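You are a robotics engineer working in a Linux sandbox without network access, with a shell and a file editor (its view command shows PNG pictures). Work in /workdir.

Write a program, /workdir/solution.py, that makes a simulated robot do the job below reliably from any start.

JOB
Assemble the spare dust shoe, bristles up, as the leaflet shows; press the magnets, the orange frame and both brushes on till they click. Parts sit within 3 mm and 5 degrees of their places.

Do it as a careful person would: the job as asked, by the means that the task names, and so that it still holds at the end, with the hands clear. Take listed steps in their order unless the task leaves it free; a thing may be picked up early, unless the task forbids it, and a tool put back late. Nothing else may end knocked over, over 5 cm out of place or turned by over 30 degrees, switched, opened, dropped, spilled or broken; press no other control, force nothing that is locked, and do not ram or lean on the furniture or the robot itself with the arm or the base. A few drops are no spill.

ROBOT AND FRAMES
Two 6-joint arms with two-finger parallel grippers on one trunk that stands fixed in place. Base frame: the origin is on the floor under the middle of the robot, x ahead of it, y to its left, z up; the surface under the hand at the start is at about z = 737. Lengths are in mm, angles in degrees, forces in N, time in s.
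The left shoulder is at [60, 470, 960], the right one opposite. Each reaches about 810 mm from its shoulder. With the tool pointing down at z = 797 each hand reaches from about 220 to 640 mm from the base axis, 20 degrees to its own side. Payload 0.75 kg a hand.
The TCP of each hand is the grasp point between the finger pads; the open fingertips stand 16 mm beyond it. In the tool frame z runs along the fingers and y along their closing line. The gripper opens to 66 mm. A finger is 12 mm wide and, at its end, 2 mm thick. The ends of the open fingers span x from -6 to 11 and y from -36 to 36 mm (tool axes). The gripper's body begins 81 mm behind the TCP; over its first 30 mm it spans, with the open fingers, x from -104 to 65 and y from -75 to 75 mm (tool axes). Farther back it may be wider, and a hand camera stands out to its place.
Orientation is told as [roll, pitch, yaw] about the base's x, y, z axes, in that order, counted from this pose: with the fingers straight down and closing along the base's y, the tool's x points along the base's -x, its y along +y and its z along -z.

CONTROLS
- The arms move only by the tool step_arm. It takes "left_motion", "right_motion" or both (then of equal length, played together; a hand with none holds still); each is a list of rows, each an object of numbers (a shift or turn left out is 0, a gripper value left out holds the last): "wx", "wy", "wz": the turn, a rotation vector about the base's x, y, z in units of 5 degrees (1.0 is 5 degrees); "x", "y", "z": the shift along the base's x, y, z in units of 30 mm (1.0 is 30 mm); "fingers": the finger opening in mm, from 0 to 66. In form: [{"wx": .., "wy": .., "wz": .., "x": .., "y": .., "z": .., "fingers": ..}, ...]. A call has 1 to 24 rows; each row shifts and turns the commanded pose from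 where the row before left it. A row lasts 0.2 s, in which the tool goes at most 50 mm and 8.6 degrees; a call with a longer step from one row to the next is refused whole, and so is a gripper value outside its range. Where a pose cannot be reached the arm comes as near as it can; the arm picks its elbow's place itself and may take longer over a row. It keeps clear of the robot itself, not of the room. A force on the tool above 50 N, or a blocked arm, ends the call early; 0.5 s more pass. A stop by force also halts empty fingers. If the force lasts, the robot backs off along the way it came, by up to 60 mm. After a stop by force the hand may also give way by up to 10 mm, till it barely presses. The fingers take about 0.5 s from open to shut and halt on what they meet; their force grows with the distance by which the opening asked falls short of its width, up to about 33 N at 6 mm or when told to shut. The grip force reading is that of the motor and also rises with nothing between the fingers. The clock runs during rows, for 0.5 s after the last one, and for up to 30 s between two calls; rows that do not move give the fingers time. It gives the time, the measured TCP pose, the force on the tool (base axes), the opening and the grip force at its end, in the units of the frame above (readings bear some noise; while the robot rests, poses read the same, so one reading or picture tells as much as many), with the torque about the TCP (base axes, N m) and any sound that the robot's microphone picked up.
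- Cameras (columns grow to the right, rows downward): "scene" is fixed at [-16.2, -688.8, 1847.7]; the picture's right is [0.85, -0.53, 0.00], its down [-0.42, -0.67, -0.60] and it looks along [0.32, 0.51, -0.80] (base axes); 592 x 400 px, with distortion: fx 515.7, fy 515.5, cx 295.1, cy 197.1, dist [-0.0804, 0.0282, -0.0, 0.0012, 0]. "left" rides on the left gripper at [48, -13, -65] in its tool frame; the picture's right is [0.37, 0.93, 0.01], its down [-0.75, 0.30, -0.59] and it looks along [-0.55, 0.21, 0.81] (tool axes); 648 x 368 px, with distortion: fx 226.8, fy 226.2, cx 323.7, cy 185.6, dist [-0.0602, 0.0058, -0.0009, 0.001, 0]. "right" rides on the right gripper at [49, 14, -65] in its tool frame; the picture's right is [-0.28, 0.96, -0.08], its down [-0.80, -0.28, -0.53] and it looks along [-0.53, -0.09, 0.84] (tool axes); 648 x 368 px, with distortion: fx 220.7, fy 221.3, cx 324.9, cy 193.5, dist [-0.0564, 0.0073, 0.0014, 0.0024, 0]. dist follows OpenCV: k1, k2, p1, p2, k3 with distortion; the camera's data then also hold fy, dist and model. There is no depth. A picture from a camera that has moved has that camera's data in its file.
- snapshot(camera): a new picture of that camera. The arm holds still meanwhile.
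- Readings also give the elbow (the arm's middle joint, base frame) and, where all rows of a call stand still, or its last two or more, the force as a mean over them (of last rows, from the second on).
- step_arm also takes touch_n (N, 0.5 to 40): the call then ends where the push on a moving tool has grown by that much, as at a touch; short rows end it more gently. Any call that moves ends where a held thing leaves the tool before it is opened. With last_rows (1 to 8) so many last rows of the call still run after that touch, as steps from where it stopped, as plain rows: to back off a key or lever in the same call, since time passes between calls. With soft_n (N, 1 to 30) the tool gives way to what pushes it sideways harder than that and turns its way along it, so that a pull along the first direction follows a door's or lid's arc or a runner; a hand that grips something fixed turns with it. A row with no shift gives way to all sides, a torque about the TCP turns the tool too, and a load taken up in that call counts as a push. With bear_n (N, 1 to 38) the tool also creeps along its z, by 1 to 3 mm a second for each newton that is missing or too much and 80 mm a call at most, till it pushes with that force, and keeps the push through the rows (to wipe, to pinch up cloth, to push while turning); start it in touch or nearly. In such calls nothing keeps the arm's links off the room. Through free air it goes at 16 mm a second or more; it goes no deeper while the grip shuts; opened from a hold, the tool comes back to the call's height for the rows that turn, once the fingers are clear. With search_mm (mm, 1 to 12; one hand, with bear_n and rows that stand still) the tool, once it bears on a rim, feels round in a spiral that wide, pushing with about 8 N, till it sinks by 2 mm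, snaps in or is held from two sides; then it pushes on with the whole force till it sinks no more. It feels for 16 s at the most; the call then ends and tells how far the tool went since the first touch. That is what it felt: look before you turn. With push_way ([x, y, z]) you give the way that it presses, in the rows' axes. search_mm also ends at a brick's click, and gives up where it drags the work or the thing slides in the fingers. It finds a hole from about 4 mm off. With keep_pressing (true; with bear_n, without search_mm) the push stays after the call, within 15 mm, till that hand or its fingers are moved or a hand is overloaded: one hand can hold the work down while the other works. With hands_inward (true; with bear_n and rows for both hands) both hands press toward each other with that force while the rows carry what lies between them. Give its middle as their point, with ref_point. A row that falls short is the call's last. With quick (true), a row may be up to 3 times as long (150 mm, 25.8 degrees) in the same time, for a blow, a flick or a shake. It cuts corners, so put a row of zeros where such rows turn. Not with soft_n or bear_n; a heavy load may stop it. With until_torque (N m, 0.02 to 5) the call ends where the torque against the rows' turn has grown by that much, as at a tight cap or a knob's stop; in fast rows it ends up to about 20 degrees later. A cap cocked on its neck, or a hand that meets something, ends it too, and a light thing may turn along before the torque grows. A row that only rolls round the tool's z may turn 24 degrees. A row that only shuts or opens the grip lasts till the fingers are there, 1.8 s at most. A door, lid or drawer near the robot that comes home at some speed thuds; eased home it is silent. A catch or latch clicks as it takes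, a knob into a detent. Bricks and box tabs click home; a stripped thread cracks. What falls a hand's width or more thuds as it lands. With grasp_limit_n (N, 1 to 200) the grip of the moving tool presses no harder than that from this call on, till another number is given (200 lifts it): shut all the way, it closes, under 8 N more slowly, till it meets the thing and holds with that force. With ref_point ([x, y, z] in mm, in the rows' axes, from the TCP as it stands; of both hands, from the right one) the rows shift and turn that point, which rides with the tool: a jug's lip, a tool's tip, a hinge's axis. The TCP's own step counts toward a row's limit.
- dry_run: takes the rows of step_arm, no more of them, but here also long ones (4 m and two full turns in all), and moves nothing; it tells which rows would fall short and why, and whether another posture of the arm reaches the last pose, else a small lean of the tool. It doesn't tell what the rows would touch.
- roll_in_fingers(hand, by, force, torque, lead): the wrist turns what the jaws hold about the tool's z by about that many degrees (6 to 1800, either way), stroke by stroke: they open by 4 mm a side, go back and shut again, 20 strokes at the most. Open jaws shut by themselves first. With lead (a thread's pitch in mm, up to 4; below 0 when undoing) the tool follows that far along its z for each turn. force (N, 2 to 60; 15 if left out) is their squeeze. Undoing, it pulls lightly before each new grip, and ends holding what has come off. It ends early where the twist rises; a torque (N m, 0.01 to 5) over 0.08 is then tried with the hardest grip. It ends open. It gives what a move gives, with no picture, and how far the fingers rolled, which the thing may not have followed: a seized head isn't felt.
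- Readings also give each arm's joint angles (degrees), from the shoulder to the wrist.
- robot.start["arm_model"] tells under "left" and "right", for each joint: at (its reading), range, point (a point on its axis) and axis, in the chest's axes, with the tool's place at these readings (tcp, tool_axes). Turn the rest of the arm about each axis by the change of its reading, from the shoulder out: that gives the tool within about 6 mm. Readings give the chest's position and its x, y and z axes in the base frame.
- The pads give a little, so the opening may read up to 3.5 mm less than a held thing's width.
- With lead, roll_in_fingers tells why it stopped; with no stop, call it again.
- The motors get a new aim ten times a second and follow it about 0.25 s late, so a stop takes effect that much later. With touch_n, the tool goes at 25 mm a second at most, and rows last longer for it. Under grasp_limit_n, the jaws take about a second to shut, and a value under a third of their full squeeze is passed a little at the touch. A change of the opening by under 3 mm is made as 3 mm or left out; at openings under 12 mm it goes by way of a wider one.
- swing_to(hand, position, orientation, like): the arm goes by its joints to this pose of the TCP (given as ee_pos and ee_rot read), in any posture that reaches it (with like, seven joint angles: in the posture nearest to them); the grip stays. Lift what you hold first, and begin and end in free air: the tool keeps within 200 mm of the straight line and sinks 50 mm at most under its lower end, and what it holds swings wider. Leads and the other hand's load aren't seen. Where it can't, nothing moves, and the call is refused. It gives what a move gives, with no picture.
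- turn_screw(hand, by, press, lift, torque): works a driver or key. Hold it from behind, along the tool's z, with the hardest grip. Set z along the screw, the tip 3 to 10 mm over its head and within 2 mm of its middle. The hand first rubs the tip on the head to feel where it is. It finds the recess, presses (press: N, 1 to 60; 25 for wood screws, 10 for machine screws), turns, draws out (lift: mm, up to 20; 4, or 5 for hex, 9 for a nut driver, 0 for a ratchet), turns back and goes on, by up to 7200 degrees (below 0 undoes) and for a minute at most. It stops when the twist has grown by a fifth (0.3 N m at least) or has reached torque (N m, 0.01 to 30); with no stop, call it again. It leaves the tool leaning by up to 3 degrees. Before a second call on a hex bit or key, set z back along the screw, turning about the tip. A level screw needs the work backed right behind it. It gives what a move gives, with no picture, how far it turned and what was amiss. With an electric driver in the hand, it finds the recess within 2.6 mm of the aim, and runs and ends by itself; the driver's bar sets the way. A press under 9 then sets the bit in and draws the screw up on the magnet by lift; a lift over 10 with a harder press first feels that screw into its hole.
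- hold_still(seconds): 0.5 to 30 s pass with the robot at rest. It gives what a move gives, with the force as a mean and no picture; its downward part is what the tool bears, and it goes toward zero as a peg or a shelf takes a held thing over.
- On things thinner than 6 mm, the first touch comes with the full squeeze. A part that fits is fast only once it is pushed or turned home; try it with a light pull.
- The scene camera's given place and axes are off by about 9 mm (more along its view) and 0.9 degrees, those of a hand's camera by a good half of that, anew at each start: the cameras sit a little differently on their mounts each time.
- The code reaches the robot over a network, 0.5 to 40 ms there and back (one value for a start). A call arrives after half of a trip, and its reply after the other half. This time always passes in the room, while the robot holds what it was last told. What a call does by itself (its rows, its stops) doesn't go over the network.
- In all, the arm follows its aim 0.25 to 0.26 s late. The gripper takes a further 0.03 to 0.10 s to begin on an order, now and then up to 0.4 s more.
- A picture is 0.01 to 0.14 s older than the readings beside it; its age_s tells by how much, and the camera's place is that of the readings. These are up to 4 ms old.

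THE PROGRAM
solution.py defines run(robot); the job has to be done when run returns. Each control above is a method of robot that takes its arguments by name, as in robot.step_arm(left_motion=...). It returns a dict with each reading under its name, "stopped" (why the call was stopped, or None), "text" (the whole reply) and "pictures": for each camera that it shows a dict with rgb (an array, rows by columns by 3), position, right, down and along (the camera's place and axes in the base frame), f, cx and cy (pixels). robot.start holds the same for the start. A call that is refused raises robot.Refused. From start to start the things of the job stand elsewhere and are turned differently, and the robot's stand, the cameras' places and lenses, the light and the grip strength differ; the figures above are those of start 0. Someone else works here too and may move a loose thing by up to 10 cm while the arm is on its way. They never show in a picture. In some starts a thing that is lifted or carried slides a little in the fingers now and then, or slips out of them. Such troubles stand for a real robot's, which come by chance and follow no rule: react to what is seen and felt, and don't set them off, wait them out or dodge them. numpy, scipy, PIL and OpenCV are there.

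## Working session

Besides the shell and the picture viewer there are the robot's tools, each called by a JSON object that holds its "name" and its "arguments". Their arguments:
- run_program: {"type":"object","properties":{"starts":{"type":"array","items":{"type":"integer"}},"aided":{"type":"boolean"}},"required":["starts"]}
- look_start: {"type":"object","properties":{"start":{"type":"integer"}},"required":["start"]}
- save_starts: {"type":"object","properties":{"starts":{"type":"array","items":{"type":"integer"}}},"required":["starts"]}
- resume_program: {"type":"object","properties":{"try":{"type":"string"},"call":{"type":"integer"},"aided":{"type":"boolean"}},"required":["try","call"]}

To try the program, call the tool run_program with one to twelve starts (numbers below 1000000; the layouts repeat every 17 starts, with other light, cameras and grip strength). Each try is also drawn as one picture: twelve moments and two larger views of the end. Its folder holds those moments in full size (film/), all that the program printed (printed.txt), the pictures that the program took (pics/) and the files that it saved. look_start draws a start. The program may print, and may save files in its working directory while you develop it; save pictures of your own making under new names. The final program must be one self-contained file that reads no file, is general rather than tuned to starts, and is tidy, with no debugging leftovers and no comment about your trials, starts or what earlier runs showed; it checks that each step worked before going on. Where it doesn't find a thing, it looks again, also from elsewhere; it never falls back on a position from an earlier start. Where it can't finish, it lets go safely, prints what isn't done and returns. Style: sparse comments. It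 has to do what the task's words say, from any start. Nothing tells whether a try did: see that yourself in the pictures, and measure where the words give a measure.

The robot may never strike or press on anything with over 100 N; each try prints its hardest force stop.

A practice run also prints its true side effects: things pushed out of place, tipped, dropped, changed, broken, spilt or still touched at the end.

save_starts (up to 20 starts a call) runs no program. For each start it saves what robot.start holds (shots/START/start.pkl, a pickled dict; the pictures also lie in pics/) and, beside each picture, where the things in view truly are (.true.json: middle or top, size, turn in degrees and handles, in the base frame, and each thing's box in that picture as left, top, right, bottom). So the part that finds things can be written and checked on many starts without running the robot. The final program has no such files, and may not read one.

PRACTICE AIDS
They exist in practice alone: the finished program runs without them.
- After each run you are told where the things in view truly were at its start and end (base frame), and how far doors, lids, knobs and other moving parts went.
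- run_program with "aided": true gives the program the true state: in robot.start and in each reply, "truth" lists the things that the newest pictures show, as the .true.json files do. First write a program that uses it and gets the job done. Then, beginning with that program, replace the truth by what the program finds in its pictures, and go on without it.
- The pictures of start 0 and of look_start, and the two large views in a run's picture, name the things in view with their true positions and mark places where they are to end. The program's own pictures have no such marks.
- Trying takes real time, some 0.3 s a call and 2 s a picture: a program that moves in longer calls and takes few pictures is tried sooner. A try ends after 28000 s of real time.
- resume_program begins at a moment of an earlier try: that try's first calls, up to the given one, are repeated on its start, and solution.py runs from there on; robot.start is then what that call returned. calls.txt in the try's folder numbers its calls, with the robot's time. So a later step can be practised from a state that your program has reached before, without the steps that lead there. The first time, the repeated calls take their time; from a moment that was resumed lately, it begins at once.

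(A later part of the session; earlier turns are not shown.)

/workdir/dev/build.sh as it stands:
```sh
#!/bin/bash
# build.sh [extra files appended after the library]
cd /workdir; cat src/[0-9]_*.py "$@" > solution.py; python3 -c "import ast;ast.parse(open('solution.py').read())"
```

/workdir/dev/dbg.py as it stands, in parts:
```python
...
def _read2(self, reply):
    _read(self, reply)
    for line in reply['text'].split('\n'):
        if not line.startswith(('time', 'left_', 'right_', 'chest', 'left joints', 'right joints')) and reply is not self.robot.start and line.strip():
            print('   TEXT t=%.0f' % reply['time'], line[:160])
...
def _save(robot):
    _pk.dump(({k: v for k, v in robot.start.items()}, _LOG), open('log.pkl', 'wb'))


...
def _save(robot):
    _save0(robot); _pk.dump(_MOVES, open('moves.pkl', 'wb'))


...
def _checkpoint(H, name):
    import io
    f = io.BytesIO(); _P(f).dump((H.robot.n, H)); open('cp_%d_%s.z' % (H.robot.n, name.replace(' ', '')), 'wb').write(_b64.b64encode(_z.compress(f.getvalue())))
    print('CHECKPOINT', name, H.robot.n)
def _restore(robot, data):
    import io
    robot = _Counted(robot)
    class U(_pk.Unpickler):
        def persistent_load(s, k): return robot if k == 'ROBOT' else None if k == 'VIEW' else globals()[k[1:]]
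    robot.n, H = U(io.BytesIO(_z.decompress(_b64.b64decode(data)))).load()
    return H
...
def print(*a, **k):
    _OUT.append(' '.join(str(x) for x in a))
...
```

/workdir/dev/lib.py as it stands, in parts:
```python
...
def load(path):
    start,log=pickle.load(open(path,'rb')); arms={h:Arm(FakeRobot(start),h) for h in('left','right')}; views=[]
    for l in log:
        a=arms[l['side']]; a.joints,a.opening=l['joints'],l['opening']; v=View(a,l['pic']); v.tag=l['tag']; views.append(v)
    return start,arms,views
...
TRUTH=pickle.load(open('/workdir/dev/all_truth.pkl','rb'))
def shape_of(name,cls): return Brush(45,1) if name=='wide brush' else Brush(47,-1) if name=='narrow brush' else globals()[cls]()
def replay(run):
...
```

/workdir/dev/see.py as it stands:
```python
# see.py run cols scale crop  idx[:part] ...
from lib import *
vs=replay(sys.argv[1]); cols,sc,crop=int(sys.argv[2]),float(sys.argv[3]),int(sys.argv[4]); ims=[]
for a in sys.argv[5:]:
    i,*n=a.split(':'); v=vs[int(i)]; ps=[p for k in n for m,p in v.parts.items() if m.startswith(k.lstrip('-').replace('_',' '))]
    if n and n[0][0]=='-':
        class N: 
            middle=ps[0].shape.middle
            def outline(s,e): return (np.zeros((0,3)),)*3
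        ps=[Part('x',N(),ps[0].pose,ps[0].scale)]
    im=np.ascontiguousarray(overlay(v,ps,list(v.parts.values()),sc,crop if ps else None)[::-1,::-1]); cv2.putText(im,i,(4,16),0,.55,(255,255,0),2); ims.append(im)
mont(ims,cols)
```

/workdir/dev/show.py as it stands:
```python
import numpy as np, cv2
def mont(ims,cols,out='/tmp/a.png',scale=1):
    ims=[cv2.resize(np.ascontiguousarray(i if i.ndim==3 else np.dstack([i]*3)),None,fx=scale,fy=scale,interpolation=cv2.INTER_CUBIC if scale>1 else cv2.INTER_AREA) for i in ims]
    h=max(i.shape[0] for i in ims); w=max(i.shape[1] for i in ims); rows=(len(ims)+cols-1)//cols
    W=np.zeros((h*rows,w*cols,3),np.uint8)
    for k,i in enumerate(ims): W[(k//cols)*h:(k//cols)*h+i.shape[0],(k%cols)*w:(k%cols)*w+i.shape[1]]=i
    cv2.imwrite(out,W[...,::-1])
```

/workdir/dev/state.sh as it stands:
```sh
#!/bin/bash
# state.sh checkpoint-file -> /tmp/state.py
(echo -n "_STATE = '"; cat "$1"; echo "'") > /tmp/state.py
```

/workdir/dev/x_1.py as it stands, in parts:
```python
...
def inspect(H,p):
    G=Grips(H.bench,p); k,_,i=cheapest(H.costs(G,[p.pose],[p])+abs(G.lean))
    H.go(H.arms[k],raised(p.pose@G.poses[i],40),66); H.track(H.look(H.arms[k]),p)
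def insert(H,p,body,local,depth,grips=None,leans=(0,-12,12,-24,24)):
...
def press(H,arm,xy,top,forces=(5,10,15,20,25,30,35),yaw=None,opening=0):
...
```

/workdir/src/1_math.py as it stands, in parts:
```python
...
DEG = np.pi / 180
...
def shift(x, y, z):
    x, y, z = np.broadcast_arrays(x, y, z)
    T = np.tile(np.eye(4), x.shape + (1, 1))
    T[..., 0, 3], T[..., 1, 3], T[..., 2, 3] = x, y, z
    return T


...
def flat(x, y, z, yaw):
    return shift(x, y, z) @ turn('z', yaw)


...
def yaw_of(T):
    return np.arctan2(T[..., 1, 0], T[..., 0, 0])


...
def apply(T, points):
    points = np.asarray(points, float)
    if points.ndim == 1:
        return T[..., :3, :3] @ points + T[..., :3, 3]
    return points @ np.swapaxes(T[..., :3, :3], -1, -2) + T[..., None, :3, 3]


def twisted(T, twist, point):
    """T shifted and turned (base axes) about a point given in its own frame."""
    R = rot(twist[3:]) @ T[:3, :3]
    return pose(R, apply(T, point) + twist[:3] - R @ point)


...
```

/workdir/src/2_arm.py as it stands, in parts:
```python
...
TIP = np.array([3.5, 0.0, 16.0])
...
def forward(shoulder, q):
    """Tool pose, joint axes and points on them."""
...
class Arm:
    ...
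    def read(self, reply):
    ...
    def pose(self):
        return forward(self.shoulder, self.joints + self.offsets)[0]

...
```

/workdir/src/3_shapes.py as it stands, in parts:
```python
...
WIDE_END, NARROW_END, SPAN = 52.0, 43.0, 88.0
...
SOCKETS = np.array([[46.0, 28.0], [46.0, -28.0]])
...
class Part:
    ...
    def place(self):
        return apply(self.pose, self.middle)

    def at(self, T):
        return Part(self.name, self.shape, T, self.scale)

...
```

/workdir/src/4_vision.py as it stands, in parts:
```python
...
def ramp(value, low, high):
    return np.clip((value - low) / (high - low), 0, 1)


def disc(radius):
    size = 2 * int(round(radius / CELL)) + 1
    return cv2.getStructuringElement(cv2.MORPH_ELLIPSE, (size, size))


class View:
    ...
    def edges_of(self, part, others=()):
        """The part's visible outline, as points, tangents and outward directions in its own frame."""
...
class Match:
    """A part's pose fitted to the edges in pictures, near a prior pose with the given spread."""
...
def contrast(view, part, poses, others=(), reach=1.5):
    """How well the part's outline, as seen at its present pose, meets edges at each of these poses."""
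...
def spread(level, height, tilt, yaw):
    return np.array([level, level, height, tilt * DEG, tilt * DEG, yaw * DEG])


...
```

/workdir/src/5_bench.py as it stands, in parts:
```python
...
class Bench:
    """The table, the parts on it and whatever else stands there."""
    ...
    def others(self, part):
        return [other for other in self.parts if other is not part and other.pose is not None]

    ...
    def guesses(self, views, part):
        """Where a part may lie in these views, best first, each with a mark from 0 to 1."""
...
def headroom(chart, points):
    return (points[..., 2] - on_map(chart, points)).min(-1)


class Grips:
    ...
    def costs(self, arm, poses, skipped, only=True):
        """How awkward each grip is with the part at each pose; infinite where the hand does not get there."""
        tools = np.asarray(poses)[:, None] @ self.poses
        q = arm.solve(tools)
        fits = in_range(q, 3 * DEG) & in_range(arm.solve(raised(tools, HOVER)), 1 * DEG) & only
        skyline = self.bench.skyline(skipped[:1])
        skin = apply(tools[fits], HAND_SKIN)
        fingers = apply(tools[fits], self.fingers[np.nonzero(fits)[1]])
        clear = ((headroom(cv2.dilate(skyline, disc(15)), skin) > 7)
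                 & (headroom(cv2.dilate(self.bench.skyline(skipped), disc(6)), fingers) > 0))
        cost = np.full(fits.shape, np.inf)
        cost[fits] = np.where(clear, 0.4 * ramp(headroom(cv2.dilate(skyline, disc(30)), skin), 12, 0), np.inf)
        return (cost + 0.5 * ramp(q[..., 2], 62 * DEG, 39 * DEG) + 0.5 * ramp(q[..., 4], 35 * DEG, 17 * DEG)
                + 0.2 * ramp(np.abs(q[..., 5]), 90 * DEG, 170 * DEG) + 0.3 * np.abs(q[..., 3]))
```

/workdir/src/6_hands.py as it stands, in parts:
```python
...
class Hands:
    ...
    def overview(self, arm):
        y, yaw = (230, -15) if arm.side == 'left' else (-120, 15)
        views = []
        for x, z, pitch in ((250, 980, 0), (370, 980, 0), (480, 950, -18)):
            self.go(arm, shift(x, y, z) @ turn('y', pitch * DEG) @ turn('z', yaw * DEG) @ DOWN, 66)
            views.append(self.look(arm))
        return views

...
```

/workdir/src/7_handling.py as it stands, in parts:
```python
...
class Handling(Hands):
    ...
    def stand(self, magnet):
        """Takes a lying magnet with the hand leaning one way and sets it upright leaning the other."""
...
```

```bash
cd /workdir && grep -v "held \[0. 0" runs/013_start12/out.txt | grep -E "peck|TEXT|CHECK|PICK|PUT|settle|INSERT|down|PRESS" | cut -c1-130; sed -n '/CHECKPOINT grille/,$p' runs/013_start12/out.txt
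```

```text
CHECKPOINT survey 48
PICK magnet 1 left at [479.21 199.19] grip [ 0.   -0.62  2.5 ] lean 12 move 19
   settle x1 [-0.05  0.43 -0.27  0.09  0.11  0.68]
PUT magnet 1 [399. 198.] -7
PICK magnet 1 left at [399. 198.] grip [0.61 0.   4.56] lean 39 move 29
   settle x5 [-0.13  2.48 -0.73  0.25  0.    0.  ]
PUT magnet 1 [363. 411.] 163
PICK magnet 1 left at [363. 411.] grip [0.   0.   7.39] lean 0 move 43
   settle x1 [ 0.44  0.27 -0.02 -0.    0.03  0.63]
INSERT magnet 1
   settle x5 [-0.65 -0.62 -0.69 -0.24 -0.04  0.13]
   peck (0, 0) [-0.01 -1.52 -2.6  -0.02  0.06 -0.32] [-11.   12.    2.6]
   TEXT t=218 heard: snap
   down [ 0.15 -1.4  -5.67 -0.03 -0.09 -0.37] [ 2.9 -1.6  2.7]
PRESS lean 5
   settle x2 [ 0.28 -0.29 -0.46  0.15 -0.26  0.38]
PICK magnet 2 right at [ 333.63 -164.93] grip [0.   0.   1.48] lean 0 move 81
   settle x5 [-0.97  1.49  0.47  0.14 -0.04 -0.28]
PUT magnet 2 [381. -69.] 155
PICK magnet 2 left at [381. -69.] grip [0.82 0.   4.22] lean 34 move 95
   settle x3 [-0.26  0.12  0.8   0.06  0.07 -0.02]
PUT magnet 2 [375. 396.] 179
PICK magnet 2 left at [375. 396.] grip [0.   0.   7.39] lean 0 move 108
   settle x5 [ 0.59  0.39  0.51 -0.15 -0.33 -0.07]
INSERT magnet 2
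   settle x5 [-1.16  0.24  0.44  0.25  0.17 -0.13]
   peck (0, 0) [-0.42  0.07 -3.75  0.09  0.17  0.01] [-2.   1.6  2.9]
   down [ 0.07 -0.45 -5.22 -0.09  0.12  0.06] [-0.5 -0.1  3.6]
   TEXT t=376 heard: snap
PRESS lean 0
   settle x5 [ 0.44  1.37 -0.85  0.14 -0.1  -0.07]
CHECKPOINT magnets 253
PICK collar left at [439.99 378.25] grip [ 0.    0.   11.82] lean 0 move 151
   settle x2 [ 0.61 -0.38  1.51  0.03 -0.36 -0.16]
INSERT collar
   settle x5 [-0.    0.42 -1.27 -0.08 -0.03  0.02]
   peck (0, 0) [ 1.96 -2.53 -0.48 -0.34 -0.15 -0.07] [-9.5  9.5  2.6]
   peck (0, 0) [-0.86  1.08 -0.55  0.24  0.17 -0.18] [-2.5  4.8  6. ]
   peck (1, 0) [ 2.35  0.94 -0.6   0.14 -0.04  0.19] [-0.6  1.1  4.9]
   peck (-0.5, 0.9) [-0.74  2.9  -0.51  0.27  0.09  0.  ] [-3.3  4.4  6.4]
   peck (-0.5, -0.9) [ 0.67 -0.63 -2.12  0.11 -0.05  0.04] [ 2.  -0.6  4.1]
   down [ 0.55 -0.63 -8.67  0.12 -0.08  0.02] [ 1.5 -1.   2.8]
PICK grille left at [295.46 -48.07] grip [-0.54 -0.31 11.86] lean 12 move 178
   settle x1 [-0.69  0.48 -0.06  0.25  0.2   0.11]
INSERT grille
   settle x5 [ 0.63 -0.2  -0.72  0.14  0.08  0.04]
   peck (0, 0) [ 1.34 -1.99  0.25 -0.37 -0.1   0.01] [ 2.1 -3.9  5.3]
   peck (0, 0) [-1.29  0.9  -4.81  0.19  0.38  0.09] [-5.6  4.9  2.3]
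   down [-1.03  1.02 -4.8   0.28  0.25 -0.  ] [-2.9  4.2  2.8]
CHECKPOINT grille 345
PICK frame left at [304.67  91.24] grip [45.19 32.39  2.5 ] lean -12 move 201
   settle x2 [ 0.6  -0.45  0.12 -0.35 -0.07  0.14]
PUT frame [444.08 368.95] 0
PICK frame left at [483. 369.] grip [ 45.81 -32.33   1.48] lean 0 move 212
   settle x1 [-0.32  0.17 -0.56  0.08  0.31  0.07]
INSERT frame
   settle x5 [-0.54  0.97 -0.96  0.37  0.23 -0.14]
   peck (0, 0) [ 0.62 -0.46 -2.48  0.05 -0.04 -0.15] [ 0.1 -0.2  2.5]
   down [ 0.51 -0.25 -8.93  0.13  0.02 -0.06] [ 0.6 -0.3  1.4]
CHECKPOINT frame 403
CHECKPOINT grille 345
   track #68 frame [ 0.05 -0.31  0.05] share 0.96 n 107
PICK frame left at [304.67  91.24] grip [45.19 32.39  2.5 ] lean -12 move 201
   track #69 frame [ 0.03  0.28 -0.14] share 1.00 n 117
   track #70 frame [0.51 0.12 0.07] share 0.86 n 108
   settle x2 [ 0.6  -0.45  0.12 -0.35 -0.07  0.14]
   track #71 frame [0.64 0.34 0.08] share 0.70 n 59
   width 28.6 closed 27.6 lifted 27.6
PUT frame [444.08 368.95] 0
PICK frame left at [483. 369.] grip [ 45.81 -32.33   1.48] lean 0 move 212
   track #72 frame LOST
   track #73 frame LOST
   settle x1 [-0.32  0.17 -0.56  0.08  0.31  0.07]
   track #74 frame LOST
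   width 28.6 closed 22.1 lifted 22.1
INSERT frame
   track #75 body LOST
   held [-1.41  4.37  2.5  -1.31 -5.01  6.17] 0.10 11
   track #76 body LOST
   held [-0.04  0.19  0.48 -0.59 -0.88  0.31] 0.06 6
   settle x5 [-0.54  0.97 -0.96  0.37  0.23 -0.14]
   track #77 body LOST
   held [-0.   -0.02  0.41 -0.71 -0.77 -0.02] 0.06 6
   peck (0, 0) [ 0.62 -0.46 -2.48  0.05 -0.04 -0.15] [ 0.1 -0.2  2.5]
   down [ 0.51 -0.25 -8.93  0.13  0.02 -0.06] [ 0.6 -0.3  1.4]
   bear 6 [ 0.64 -0.47 -9.61  0.09 -0.01 -0.07] [-1.8  1.   8.3]
   bear 12 [ 0.7  -0.27 -9.58  0.16 -0.08 -0.14] [ 4.8 -6.  15.9]
   track #80 body LOST
CHECKPOINT frame 403
```

```bash
cd /workdir/dev && python3 see.py 013 3 0.8 0 21:wide 22:wide 24:wide 71:frame 72:frame:wide 73:frame 74:frame 75:frame:body 80:body
```

```text
(no output)
```

View /tmp/a.png

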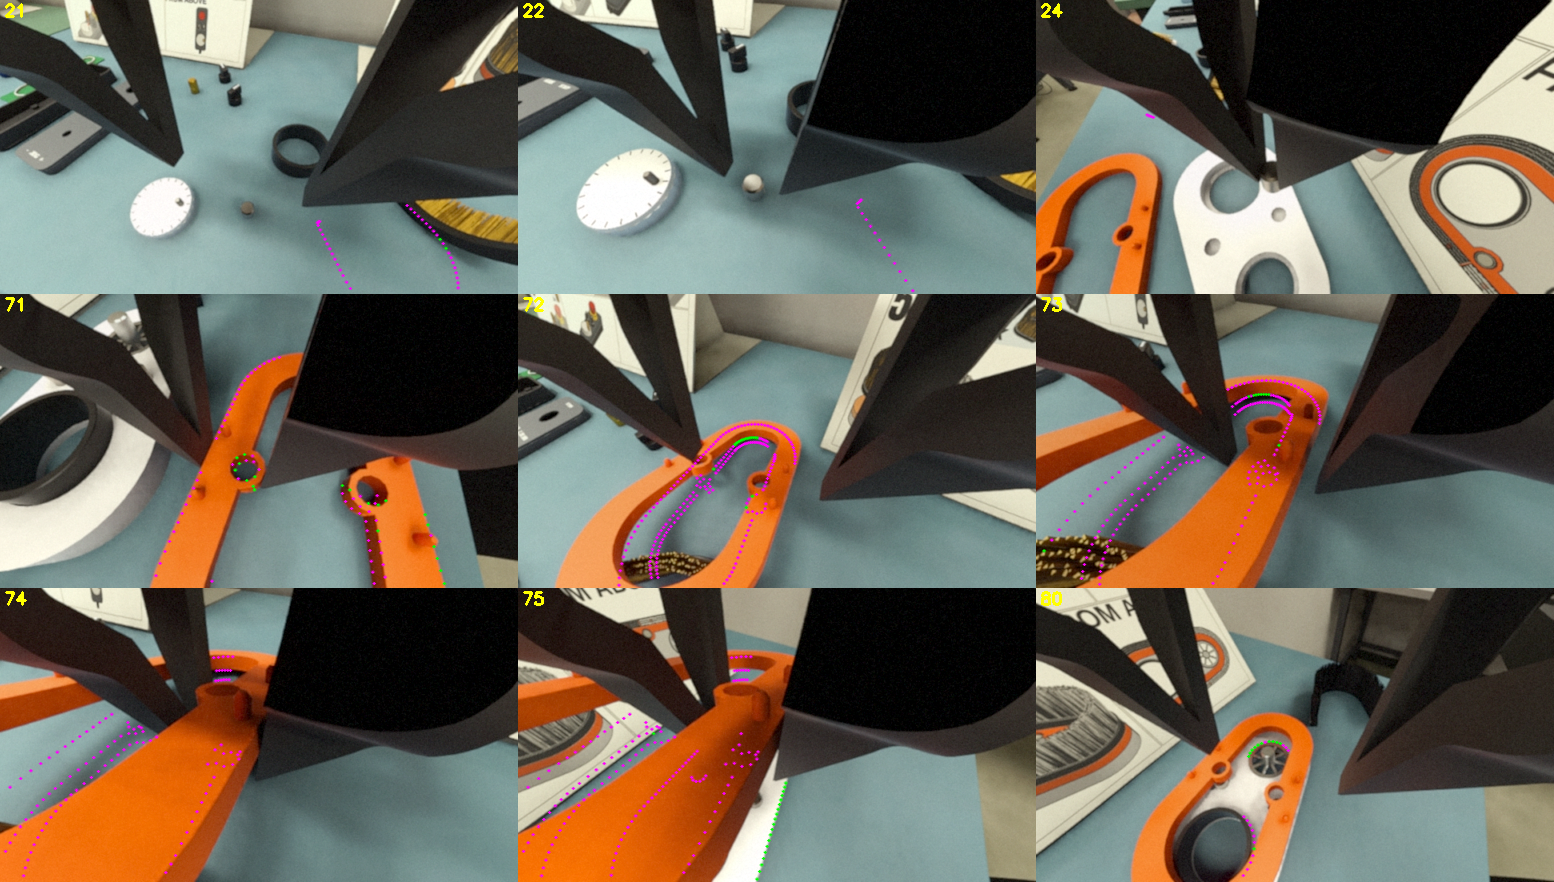

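```bash
cd /workdir/dev && python3 - <<'E'
from lib import *
vs=replay('013')
class HH(Hands):
    def __init__(s): pass
H=HH()
for v in vs:
    H.bench=Bench(v.level,v.scale); H.bench.parts=list(v.parts.values())
    p=v.parts['wide brush']; n=len(v.edges_of(p,H.bench.others(p))[0])
    if n>25:
        g=H.bench.guesses([v],p)
        print(v.index,v.arm.side,n,[(round(a,2),p.at(T).place[:2].round(),round(yaw_of(T)/DEG)) for a,T in g[:1]])
E
python3 see.py 013 3 0.7 0 14:wide 15:wide 18:wide 19:wide 20:wide 35:wide 38:wide 39:wide 50:wide
```

```text
0 left 56 [(np.float32(0.58), array([371., 287.]), 39)]
1 left 66 [(np.float32(0.64), array([371., 287.]), 40)]
3 right 53 [(np.float32(0.4), array([370., 288.]), 78)]
4 right 36 [(np.float32(0.17), array([381., 281.]), 91)]
6 right 46 [(np.float32(0.43), array([371., 287.]), 41)]
7 right 62 [(np.float32(0.5), array([371., 288.]), 40)]
8 right 55 [(np.float32(0.43), array([371., 287.]), 40)]
12 left 45 [(np.float32(0.41), array([371., 288.]), 41)]
13 left 41 [(np.float32(0.41), array([371., 288.]), 41)]
15 left 60 [(np.float32(0.13), array([377., 287.]), 46)]
18 left 31 [(np.float32(0.15), array([ 257., -123.]), 89)]
21 left 37 [(np.float32(0.05), array([766., 438.]), -110)]
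38 left 41 [(np.float32(0.03), array([409., 599.]), -4)]
48 left 32 [(np.float32(0.15), array([439., 236.]), -126)]
49 left 33 [(np.float32(0.22), array([ 258., -180.]), 92)]
50 left 30 [(np.float32(0.15), array([427., 215.]), -121)]
51 left 26 [(np.float32(0.07), array([428., 217.]), 63)]
```

View /tmp/a.png

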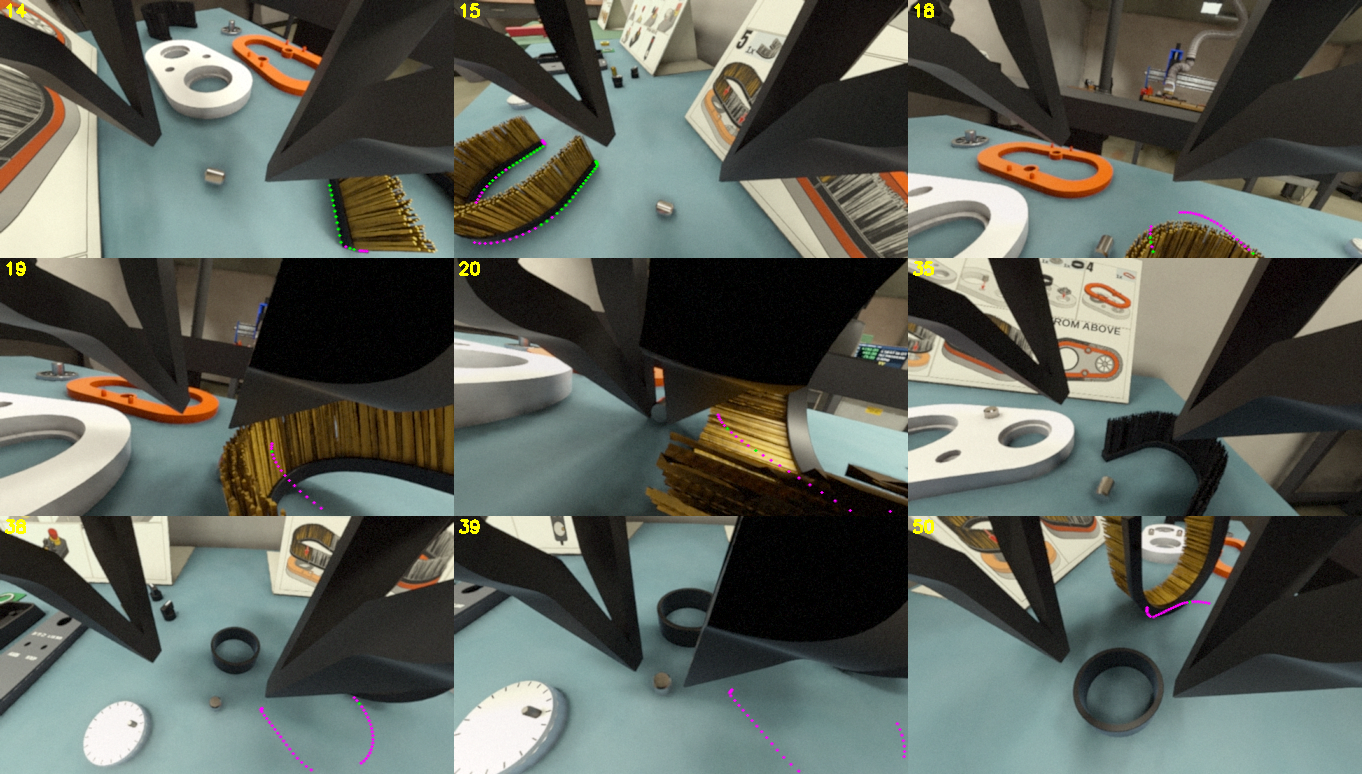

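```bash
cd /workdir/dev && python3 - <<'E'
from lib import *
vs=replay('013')
class HH(Hands):
    def __init__(s): pass
H=HH()
for i in (16,17,18,19):
    v=vs[i]
    H.bench=Bench(v.level,v.scale); H.bench.parts=list(v.parts.values())
    p=v.parts['wide brush']; best=[]
    for dx in range(-90,91,15):
      for dy in range(-90,91,15):
        for yaw in (-40,-20,0,20,40):
            T=twisted(p.pose,np.r_[dx,dy,0,0,0,yaw*DEG],p.middle)
            best.append((contrast(v,p.at(T),T[None],reach=8)[0],dx,dy,yaw,T)) if i>17 else 0
    best.sort(key=lambda b:-b[0])
    ms=[Match([v],p.at(b[4]),spread(15,.1,.1,20),radii=(12,10,7,4,2.5,1.5)) for b in best[:25]]
    for m in sorted(ms,key=lambda m:-m.count)[:2]: print(i,m.count,m.share,p.at(m.pose).place,yaw_of(m.pose)/DEG)
M=pickle.load(open('../runs/013_start12/moves.pkl','rb'))
for i in range(19,36):
    m=M[i]; T=forward(vs[15].arm.shoulder,m['q']+vs[15].arm.offsets)[0]; print(i,m['view'],apply(T,TIP),T[:3,2],T[:3,0],m['tau'],m['k'])
E
python3 see.py 013 3 0.8 0 15:wide 16:wide 17:wide
```

```text
18 16 0.23529411764705882 [279.87 199.74 751.18] -13.417903726172055
18 16 0.25 [282.04 228.13 751.18] -10.5972822387027
19 15 0.39473684210526316 [319.98 302.89 751.18] 86.75328517107744
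19 15 0.40540540540540543 [318.07 333.82 751.19] 76.01015321385081
19 15 [478.84 199.99 824.38] [ 0.14  0.14 -0.98] [-0.73 -0.66 -0.2 ] [-0.18 -0.1  -3.37  0.26 -2.49  0.08] {'fingers': 66, 'rest': 1}
20 16 [480.28 197.91 769.93] [ 0.14  0.14 -0.98] [-0.7  -0.68 -0.2 ] [ 0.36 -1.27 -0.78  0.22  0.02  0.05] {'rest': 1, 'fingers': np.float64(30.77814980523418)}
21 17 [479.88 198.79 749.47] [ 0.15  0.15 -0.98] [-0.71 -0.68 -0.21] [ 0.32 -1.04 -0.21  0.2   0.33  0.02] {'rest': 1}
22 17 [480.77 197.93 749.44] [ 0.15  0.14 -0.98] [-0.71 -0.68 -0.21] [-0.44 -2.09 -1.82 -0.05 -0.52 -0.1 ] {'fingers': 0, 'rest': 3}
23 18 [478.65 198.05 822.61] [ 0.15  0.14 -0.98] [-0.71 -0.67 -0.2 ] [ 0.03  2.92  1.66 -0.23 -0.01 -0.05] {'rest': 1}
24 18 [398.75 197.83 822.74] [-0.02 -0.2  -0.98] [ 0.12  0.97 -0.2 ] [ 0.17  0.09 -3.11 -0.27 -1.94 -0.08] {'fingers': None, 'rest': 1}
25 18 [398.62 196.88 757.19] [-0.03 -0.21 -0.98] [ 0.12  0.97 -0.21] [-0.15 -1.33 -1.08 -0.19 -0.24 -0.06] {'rest': 1}
26 18 [398.08 197.43 749.17] [-0.03 -0.2  -0.98] [ 0.11  0.97 -0.21] [-0.04 -1.42  1.44  0.02  1.15 -0.1 ] {'rest': 1}
27 18 [395.94 197.75 748.72] [-0.04 -0.2  -0.98] [ 0.11  0.97 -0.21] [ 0.8  -4.15 -1.31 -0.09  0.15 -0.25] {'fingers': 29.8, 'rest': 3}
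28 18 [392.68 197.61 821.89] [-0.04 -0.2  -0.98] [ 0.11  0.97 -0.21] [0.03 2.17 1.52 0.28 0.08 0.1 ] {'rest': 1}
29 18 [402.09 197.25 831.86] [-0.61  0.07 -0.79] [ 0.78 -0.1  -0.62] [-0.92  1.15  3.74  0.22  2.58 -0.12] {'fingers': 66, 'rest': 1}
30 19 [397.85 188.04 785.82] [-0.62  0.08 -0.78] [ 0.77 -0.12 -0.63] [-2.61 -7.36 -1.11 -1.44  3.5  -0.38] {'rest': 1, 'fingers': np.float64(27.822519844187344)}
31 20 [401.83 196.28 754.54] [-0.62  0.04 -0.78] [ 0.78 -0.05 -0.63] [-0.23 -7.88 -5.67 -0.7  -0.64 -0.11] {'rest': 1}
32 20 [402.85 198.41 753.76] [-0.62  0.03 -0.78] [ 0.78 -0.05 -0.62] [-1.03 -3.91  0.83 -0.28  3.01 -0.23] {'rest': 1}
33 20 [404.15 201.19 751.88] [-0.63  0.03 -0.78] [ 0.78 -0.05 -0.63] [-0.54 -3.19  1.28 -0.06  3.05 -0.18] {'rest': 1}
34 20 [399.33 204.53 750.91] [-0.63  0.05 -0.77] [ 0.77 -0.05 -0.63] [-0.73 -2.55  2.67 -0.39  3.82  0.02] {'rest': 1}
35 20 [400.79 203.06 751.08] [-0.63  0.04 -0.78] [ 0.78 -0.04 -0.63] [ 0.08 -2.37  2.71  0.17  3.73 -0.08] {'rest': 1}
```

View /tmp/a.png

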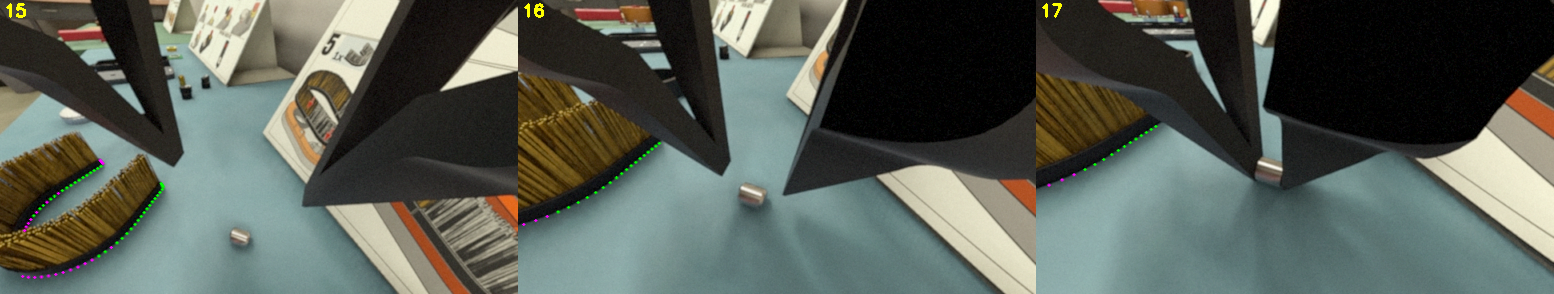

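```bash
cd /workdir && cat > dev/x_3r.py <<'E'
def refind(H,P,names):
    vs=H.overview(H.arms[0])+H.overview(H.arms[1]); b=H.bench
    for n in names:
        p=P[n]; sc,T=b.guesses(vs,p)[0]; p.pose=flat(*T[:2,3],b.level,yaw_of(T)); print(n,round(sc,2),p.place,round(yaw_of(T)/DEG))
def run(robot):
    H=_restore(robot,_STATE); b=H.bench; P={p.name:p for p in b.parts}; s=b.scale; body=P['body']
    try:
        refind(H,P,['wide brush'])
        inspect(H,P['frame']); arm=insert(H,P['frame'],body,shift(0,0,25*s),9,P['frame'].shape.grips[:2])
        _checkpoint(H,'frame')
        for x,y in ((46,41),(46,-41)):
            press(H,arm,apply(body.pose,np.r_[x*s,y*s,0])[:2],24*s,yaw=yaw_of(body.pose)+np.pi/2)
        _checkpoint(H,'pressed')
    finally: _save(robot)
E
dev/state.sh runs/013_start12/cp_345*; dev/build.sh dev/dbg.py dev/x_1.py dev/x_3r.py /tmp/state.py; sed -n 343,347p runs/013_start12/calls.txt
```

```text
343 535.2 s step_arm
344 536.2 s hold_still
345 536.2 s snapshot
346 539.3 s step_arm
347 540.3 s hold_still
```

{"name": "resume_program", "arguments": {"try": "013_start12", "call": 345, "aided": true}}

```text
start 12: the program ran to its end; ended at 724 s after 132 calls; force stops 5, the hardest at 52 N; side effects: none; picture: runs/014_start12/film.png
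truly, at the start (base frame, mm): dust shoe body middle [425.0, 59.0, 754.0], turned -85.0 degrees; spindle collar middle [433.0, 383.0, 757.0], turned 68.0 degrees; hose grille middle [290.0, -46.0, 756.0], turned 4.0 degrees; magnet plug middle [331.0, -162.0, 752.0], turned 116.0 degrees; magnet plug middle [473.0, 202.0, 752.0], turned -138.0 degrees; brush frame middle [300.0, 94.0, 754.0], turned -90.0 degrees; wide brush middle [362.0, 289.0, 768.0], turned 40.0 degrees; narrow brush middle [396.0, -121.0, 768.0], turned -60.0 degrees; jog wheel middle [341.0, 484.0, 757.0], turned -72.0 degrees; selector knob middle [500.0, 479.0, 757.0], turned -111.0 degrees; crank handle middle [506.0, 546.0, 756.0], turned -39.0 degrees; selector knob middle [547.0, 515.0, 757.0], turned -48.0 degrees; leaflet middle [644.0, 98.0, 878.0], turned -94.0 degrees; front shell middle [419.0, 634.0, 752.0], turned -99.0 degrees; controller case middle [416.0, 728.0, 756.0], turned -96.0 degrees
truly, at the end (base frame, mm): dust shoe body middle [428.0, 55.0, 754.0], turned -85.0 degrees; spindle collar middle [424.0, 94.0, 761.0], turned 49.0 degrees; hose grille middle [432.0, 8.0, 766.0], turned 102.0 degrees; magnet plug middle [401.0, 46.0, 763.0], turned -90.0 degrees; magnet plug middle [456.0, 52.0, 763.0], turned 13.0 degrees; brush frame middle [408.0, 250.0, 774.0], turned 19.0 degrees; wide brush middle [345.0, 332.0, 768.0], turned 163.0 degrees; narrow brush middle [396.0, -121.0, 768.0], turned -60.0 degrees; leaflet middle [644.0, 98.0, 878.0], turned -94.0 degrees
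```

```bash
cd /workdir && cut -c1-200 runs/014_start12/out.txt | head -90
```

```text
wide brush 0.05 [639.01 451.25 751.18] -148
   track #6 frame [ 0.28  0.13 -0.  ] share 0.98 n 101
PICK frame left at [304.91  91.69] grip [45.19 32.39  2.5 ] lean -12 move 9
   track #7 frame [-0.13  0.12 -0.09] share 1.00 n 121
   track #8 frame [ 0.41 -0.08  0.06] share 0.94 n 119
   settle x1 [ 0.52 -0.58  0.1  -0.07  0.06  0.21]
   track #9 frame [ 0.77 -0.04  0.03] share 0.73 n 56
   width 28.6 closed 27.6 lifted 27.6
PUT frame [361.29 276.63] -14
   TEXT t=592 stops so far: 1, the hardest at 52 N
   TEXT t=592 stopped in row 7 (left hand): the force on the tool passed its limit at 52 N (the readings are from after the stop); the commanded pose is now the measured one
   TEXT t=596 stops so far: 2, the hardest at 52 N
   TEXT t=596 stopped in row 14 (left hand): the force on the tool passed its limit at 50 N (the readings are from after the stop); the commanded pose is now the measured one
   TEXT t=597 stops so far: 2, the hardest at 52 N
   TEXT t=599 stops so far: 2, the hardest at 52 N
PICK frame left at [399. 267.] grip [ 45.81 -32.33   1.48] lean 0 move 19
   TEXT t=601 stops so far: 2, the hardest at 52 N
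   TEXT t=602 stops so far: 2, the hardest at 52 N
   track #10 frame LOST
   TEXT t=604 stops so far: 2, the hardest at 52 N
   TEXT t=605 stops so far: 2, the hardest at 52 N
   track #11 frame LOST
   TEXT t=608 stops so far: 3, the hardest at 52 N
   TEXT t=608 stopped in row 11 (left hand): the force on the tool passed its limit at 50 N (the readings are from after the stop); the commanded pose is now the measured one
   TEXT t=611 stops so far: 4, the hardest at 52 N
   TEXT t=611 stopped in row 12 (left hand): the force on the tool passed its limit at 51 N (the readings are from after the stop); the commanded pose is now the measured one
   TEXT t=614 stops so far: 4, the hardest at 52 N
   TEXT t=616 stops so far: 5, the hardest at 52 N
   TEXT t=616 stopped in row 11 (left hand): the force on the tool passed its limit at 51 N (the readings are from after the stop); the commanded pose is now the measured one
   TEXT t=619 stops so far: 5, the hardest at 52 N
   settle x5 [ 20.23 -16.38  39.73  -3.23  -4.93  -0.88]
   TEXT t=621 stops so far: 5, the hardest at 52 N
   TEXT t=622 stops so far: 5, the hardest at 52 N
   track #12 frame LOST
   TEXT t=624 stops so far: 5, the hardest at 52 N
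   width 28.6 closed 0.0 lifted 0.0
INSERT frame
   TEXT t=627 stops so far: 5, the hardest at 52 N
   TEXT t=628 stops so far: 5, the hardest at 52 N
   track #13 body [ 0.12 -0.17 -0.01] share 1.00 n 55
   held [0. 0. 0. 0. 0. 0.] 0.00 0
   TEXT t=630 stops so far: 5, the hardest at 52 N
   TEXT t=631 stops so far: 5, the hardest at 52 N
   track #14 body LOST
   held [0. 0. 0. 0. 0. 0.] 0.00 0
   TEXT t=632 stops so far: 5, the hardest at 52 N
   TEXT t=633 stops so far: 5, the hardest at 52 N
   TEXT t=635 stops so far: 5, the hardest at 52 N
   TEXT t=636 stops so far: 5, the hardest at 52 N
   TEXT t=638 stops so far: 5, the hardest at 52 N
   settle x5 [ 0.    0.44 -1.12  0.06  0.17 -0.16]
   TEXT t=639 stops so far: 5, the hardest at 52 N
   track #15 body LOST
   held [0. 0. 0. 0. 0. 0.] 0.00 0
   TEXT t=640 stops so far: 5, the hardest at 52 N
   peck (0, 0) [ 0.35  0.27 -0.31  0.06  0.07 -0.2 ] [-6.   5.7  7.2]
   TEXT t=642 stops so far: 5, the hardest at 52 N
   peck (0, 0) [-0.19 -0.46 -0.43 -0.2   0.08 -0.14] [-2.9  4.8  8.1]
   TEXT t=643 stops so far: 5, the hardest at 52 N
   peck (1, 0) [ 1.24  1.31 -0.19 -0.02  0.1   0.1 ] [-6.6  8.6  8.3]
   TEXT t=645 stops so far: 5, the hardest at 52 N
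   peck (-0.5, 0.9) [-0.9   2.34 -0.31 -0.08  0.04 -0.01] [ 2.6 -2.   8.1]
   TEXT t=647 stops so far: 5, the hardest at 52 N
   peck (-0.5, -0.9) [ 0.05 -0.79 -0.27 -0.1  -0.05  0.01] [ 2.1 -1.6  8.6]
   TEXT t=649 stops so far: 5, the hardest at 52 N
   peck (-1, 0) [-1.8   1.3  -0.47  0.18  0.14 -0.02] [-3.1  5.2  8.9]
   TEXT t=650 stops so far: 5, the hardest at 52 N
   peck (0.5, 0.9) [ 0.23  1.58 -0.32 -0.15 -0.1  -0.12] [-1.5  0.4  9.5]
   TEXT t=652 stops so far: 5, the hardest at 52 N
   peck (0.5, -0.9) [ 1.33 -0.48 -0.37 -0.14 -0.1  -0.06] [0.2 1.4 7.7]
   TEXT t=653 stops so far: 5, the hardest at 52 N
   TEXT t=654 stops so far: 5, the hardest at 52 N
   down [ 1.55 -0.71 -0.36 -0.22 -0.15 -0.05] [-6.4  8.6 14.2]
   TEXT t=656 stops so far: 5, the hardest at 52 N
   bear 6 [ 1.62 -0.77 -0.34 -0.23 -0.16 -0.05] [-1.7  1.4 11.8]
   TEXT t=657 stops so far: 5, the hardest at 52 N
   bear 12 [ 1.68 -0.75 -0.27 -0.28 -0.12 -0.  ] [-3.4  4.8 15.9]
   TEXT t=658 stops so far: 5, the hardest at 52 N
   TEXT t=659 stops so far: 5, the hardest at 52 N
   TEXT t=660 stops so far: 5, the hardest at 52 N
   TEXT t=662 stops so far: 5, the hardest at 52 N
   TEXT t=664 stops so far: 5, the hardest at 52 N
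   TEXT t=665 stops so far: 5, the hardest at 52 N
   track #18 body LOST
CHECKPOINT frame 433
PRESS lean 5
   TEXT t=669 stops so far: 5, the hardest at 52 N
   TEXT t=670 stops so far: 5, the hardest at 52 N
   TEXT t=672 stops so far: 5, the hardest at 52 N
   TEXT t=673 stops so far: 5, the hardest at 52 N
```

View /workdir/runs/014_start12/film.png

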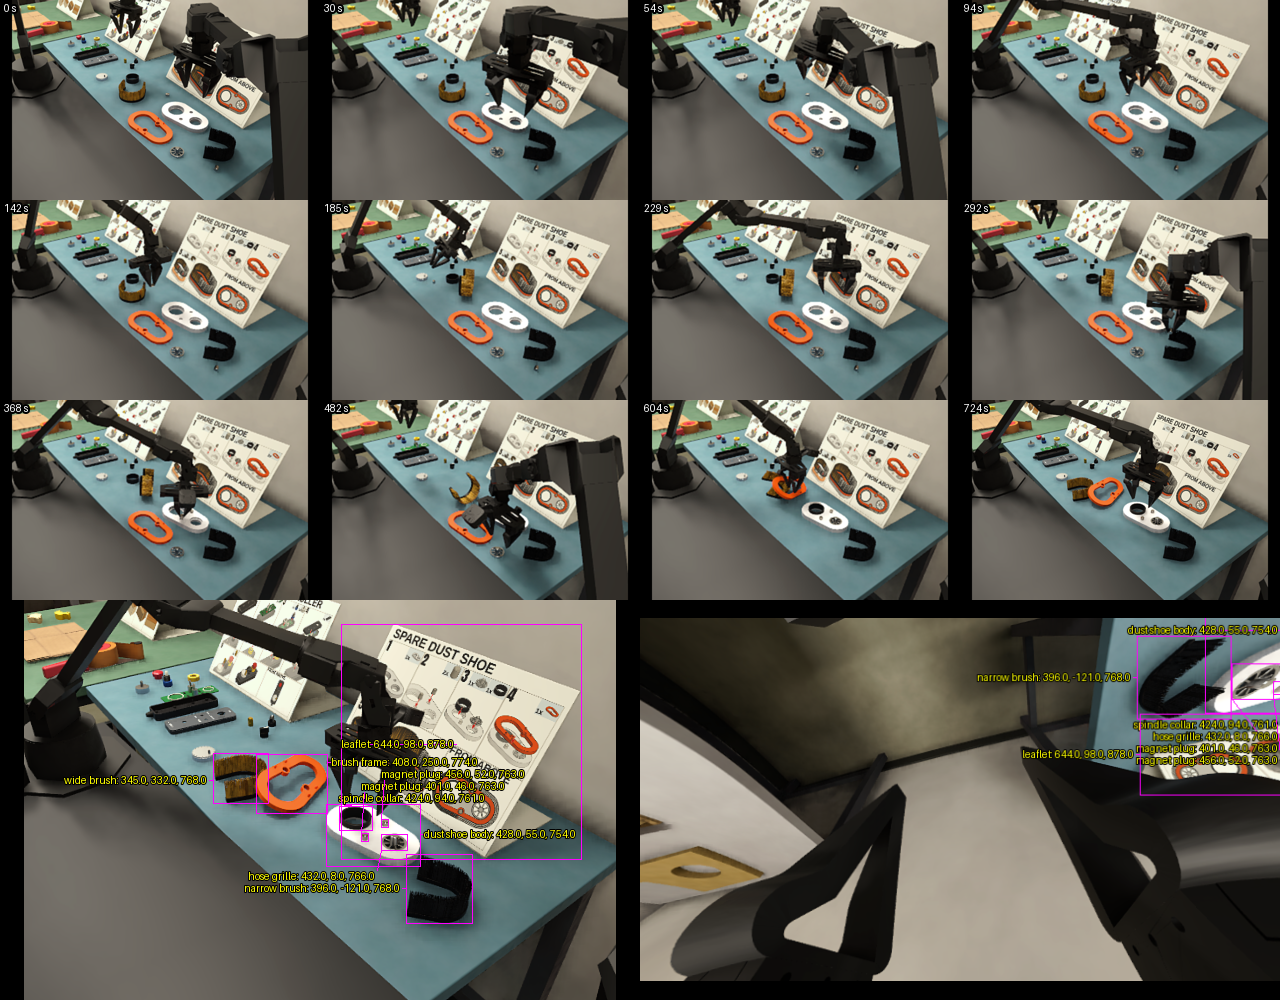

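```bash
cd /workdir && grep -n snapshot runs/013_start12/calls.txt | sed -n 15,23p; sed -n 60,76p runs/013_start12/calls.txt; ls runs/013_start12/film runs/014_start12/film; cd dev; python3 -c "
from lib import *
fs=sorted(glob.glob('../runs/014_start12/film/*'))[3:6]+sorted(glob.glob('../runs/013_start12/film/*'))[3:6]
mont([cv2.imread(f)[...,::-1] for f in fs],3,scale=.8)"
```

```text
52:52 119.1 s snapshot
56:56 127.6 s snapshot
59:59 130.4 s snapshot
63:63 134.5 s snapshot
72:72 153.4 s snapshot
75:75 156.5 s snapshot
83:83 167.2 s snapshot
93:93 189.5 s snapshot
96:96 192.3 s snapshot
60 132.1 s step_arm
61 133.4 s step_arm
62 134.5 s hold_still
63 134.5 s snapshot
64 136.6 s step_arm
65 141.9 s step_arm
66 143.8 s step_arm
67 145.2 s step_arm
68 146.5 s step_arm
69 148.6 s step_arm
70 152.4 s step_arm
71 153.4 s hold_still
72 153.4 s snapshot
73 155.5 s step_arm
74 156.5 s hold_still
75 156.5 s snapshot
76 158.8 s step_arm
runs/013_start12/film:
00_0s.png
01_30s.png
02_54s.png
03_86s.png
04_132s.png
05_175s.png
06_206s.png
07_259s.png
08_329s.png
09_411s.png
10_510s.png
11_609s.png

runs/014_start12/film:
00_0s.png
01_30s.png
02_54s.png
03_94s.png
04_142s.png
05_185s.png
06_229s.png
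07_292s.png
08_368s.png
09_482s.png
10_604s.png
11_724s.png
```

View /tmp/a.png

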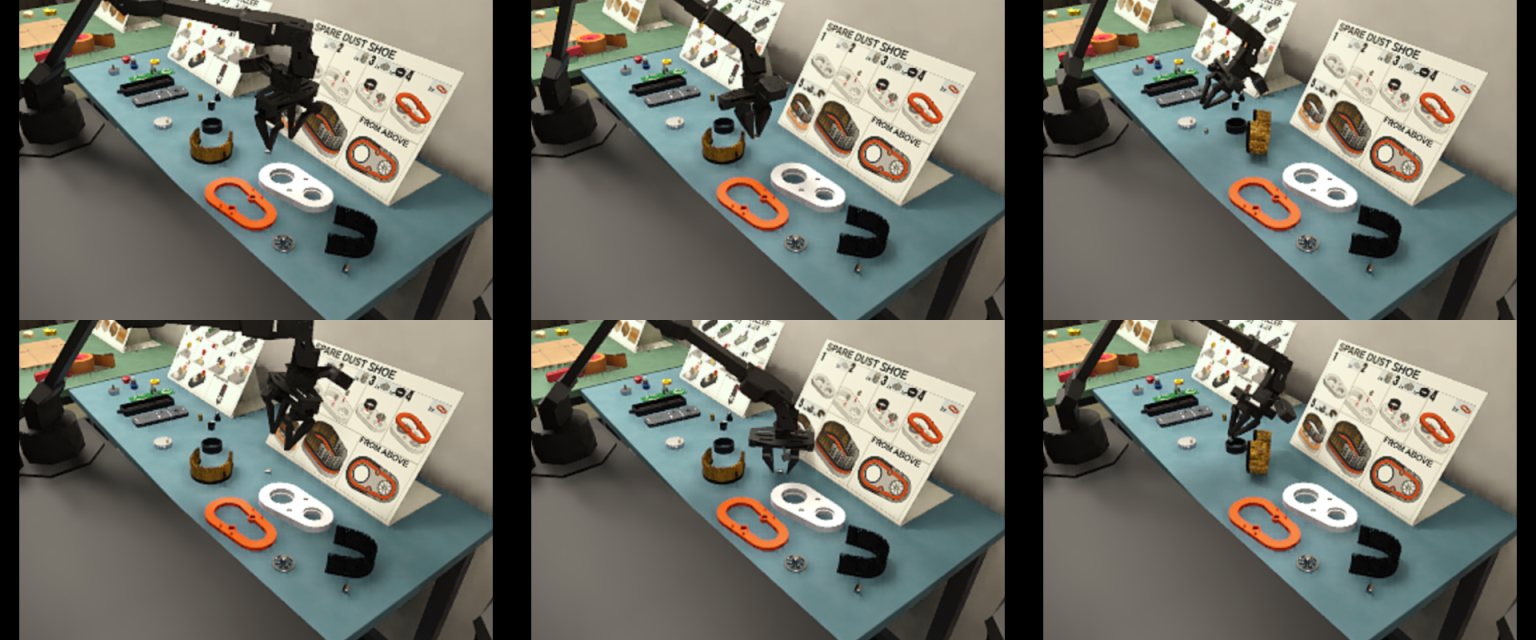

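```bash
cd /workdir && python3 - <<'E'
p='src/5_bench.py'; s=open(p).read()
s=s.replace("""        cost[fits] = np.where(clear, 0.4 * ramp(headroom(cv2.dilate(skyline, disc(30)), skin), 12, 0), np.inf)
""","""        crowded = sum(0.4 * ramp(headroom(cv2.dilate(skyline, disc(room)), skin), 12, 0) for room in (30, 54))
        cost[fits] = np.where(clear, crowded, np.inf)
""")
open(p,'w').write(s)
p='dev/dbg.py'; s=open(p).read()
s=s.replace("('time', 'left_',","('stops so', 'time', 'left_',")
open(p,'w').write(s)
E
cat > dev/x_3r.py <<'E'
def refind(H,P,names):
    vs=H.overview(H.arms[0])+H.overview(H.arms[1]); b=H.bench
    for n in names:
        p=P[n]; sc,T=b.guesses(vs,p)[0]; p.pose=flat(*T[:2,3],b.level,yaw_of(T)); print(n,round(sc,2),p.place,round(yaw_of(T)/DEG)); assert sc>.2
def run(robot):
    H=_restore(robot,_STATE); b=H.bench; P={p.name:p for p in b.parts}; s=b.scale; body=P['body']
    try:
        inspect(H,P['wide brush']); refind(H,P,['wide brush'])
        for k,n in enumerate(('magnet 1','magnet 2')):
            inspect(H,P[n]); H.stand(P[n])
            arm=insert(H,P[n],body,shift(*SOCKETS[k]*s,16*s),6)
            press(H,arm,apply(body.pose,np.r_[SOCKETS[k]*s,0])[:2],P[n].pose[2,3]-b.level+15*s,forces=(10,25))
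        _checkpoint(H,'magnets')
        inspect(H,P['collar']); insert(H,P['collar'],body,shift(0,0,16*s),10)
        inspect(H,P['grille']); insert(H,P['grille'],body,shift(SPAN*s,0,16*s),6)
        refind(H,P,['wide brush','narrow brush','frame'])
        _checkpoint(H,'grille')
        inspect(H,P['frame']); arm=insert(H,P['frame'],body,shift(0,0,25*s),9,P['frame'].shape.grips[:2])
        _checkpoint(H,'frame')
        for x,y in ((46,41),(46,-41)):
            press(H,arm,apply(body.pose,np.r_[x*s,y*s,0])[:2],24*s,yaw=yaw_of(body.pose)+np.pi/2)
        _checkpoint(H,'pressed')
    finally: _save(robot)
E
dev/state.sh runs/013_start12/cp_48*; dev/build.sh dev/dbg.py dev/x_1.py dev/x_3r.py /tmp/state.py
```

```text
(no output)
```

{"name": "resume_program", "arguments": {"try": "013_start12", "call": 48, "aided": true}}

```text
start 12: the program ran to its end; ended at 677 s after 411 calls; force stops 0; side effects: none; picture: runs/015_start12/film.png
truly, at the start (base frame, mm): dust shoe body middle [425.0, 59.0, 754.0], turned -85.0 degrees; spindle collar middle [433.0, 383.0, 757.0], turned 68.0 degrees; hose grille middle [290.0, -46.0, 756.0], turned 4.0 degrees; magnet plug middle [331.0, -162.0, 752.0], turned 116.0 degrees; magnet plug middle [473.0, 202.0, 752.0], turned -138.0 degrees; brush frame middle [300.0, 94.0, 754.0], turned -90.0 degrees; wide brush middle [362.0, 289.0, 768.0], turned 40.0 degrees; narrow brush middle [396.0, -121.0, 768.0], turned -60.0 degrees; jog wheel middle [341.0, 484.0, 757.0], turned -72.0 degrees; selector knob middle [500.0, 479.0, 757.0], turned -111.0 degrees; crank handle middle [506.0, 546.0, 756.0], turned -39.0 degrees; selector knob middle [547.0, 515.0, 757.0], turned -48.0 degrees; leaflet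 middle [644.0, 98.0, 878.0], turned -94.0 degrees; front shell middle [419.0, 634.0, 752.0], turned -99.0 degrees; controller case middle [416.0, 728.0, 756.0], turned -96.0 degrees
truly, at the end (base frame, mm): dust shoe body middle [431.0, 57.0, 754.0], turned -83.0 degrees; spindle collar middle [426.0, 95.0, 761.0], turned 50.0 degrees; hose grille middle [436.0, 9.0, 766.0], turned -137.0 degrees; magnet plug middle [404.0, 47.0, 763.0], turned -170.0 degrees; magnet plug middle [409.0, 159.0, 752.0], turned -102.0 degrees; brush frame middle [431.0, 57.0, 771.0], turned -83.0 degrees; wide brush middle [362.0, 289.0, 768.0], turned 40.0 degrees; narrow brush middle [396.0, -121.0, 768.0], turned -60.0 degrees; leaflet middle [644.0, 98.0, 878.0], turned -94.0 degrees
```

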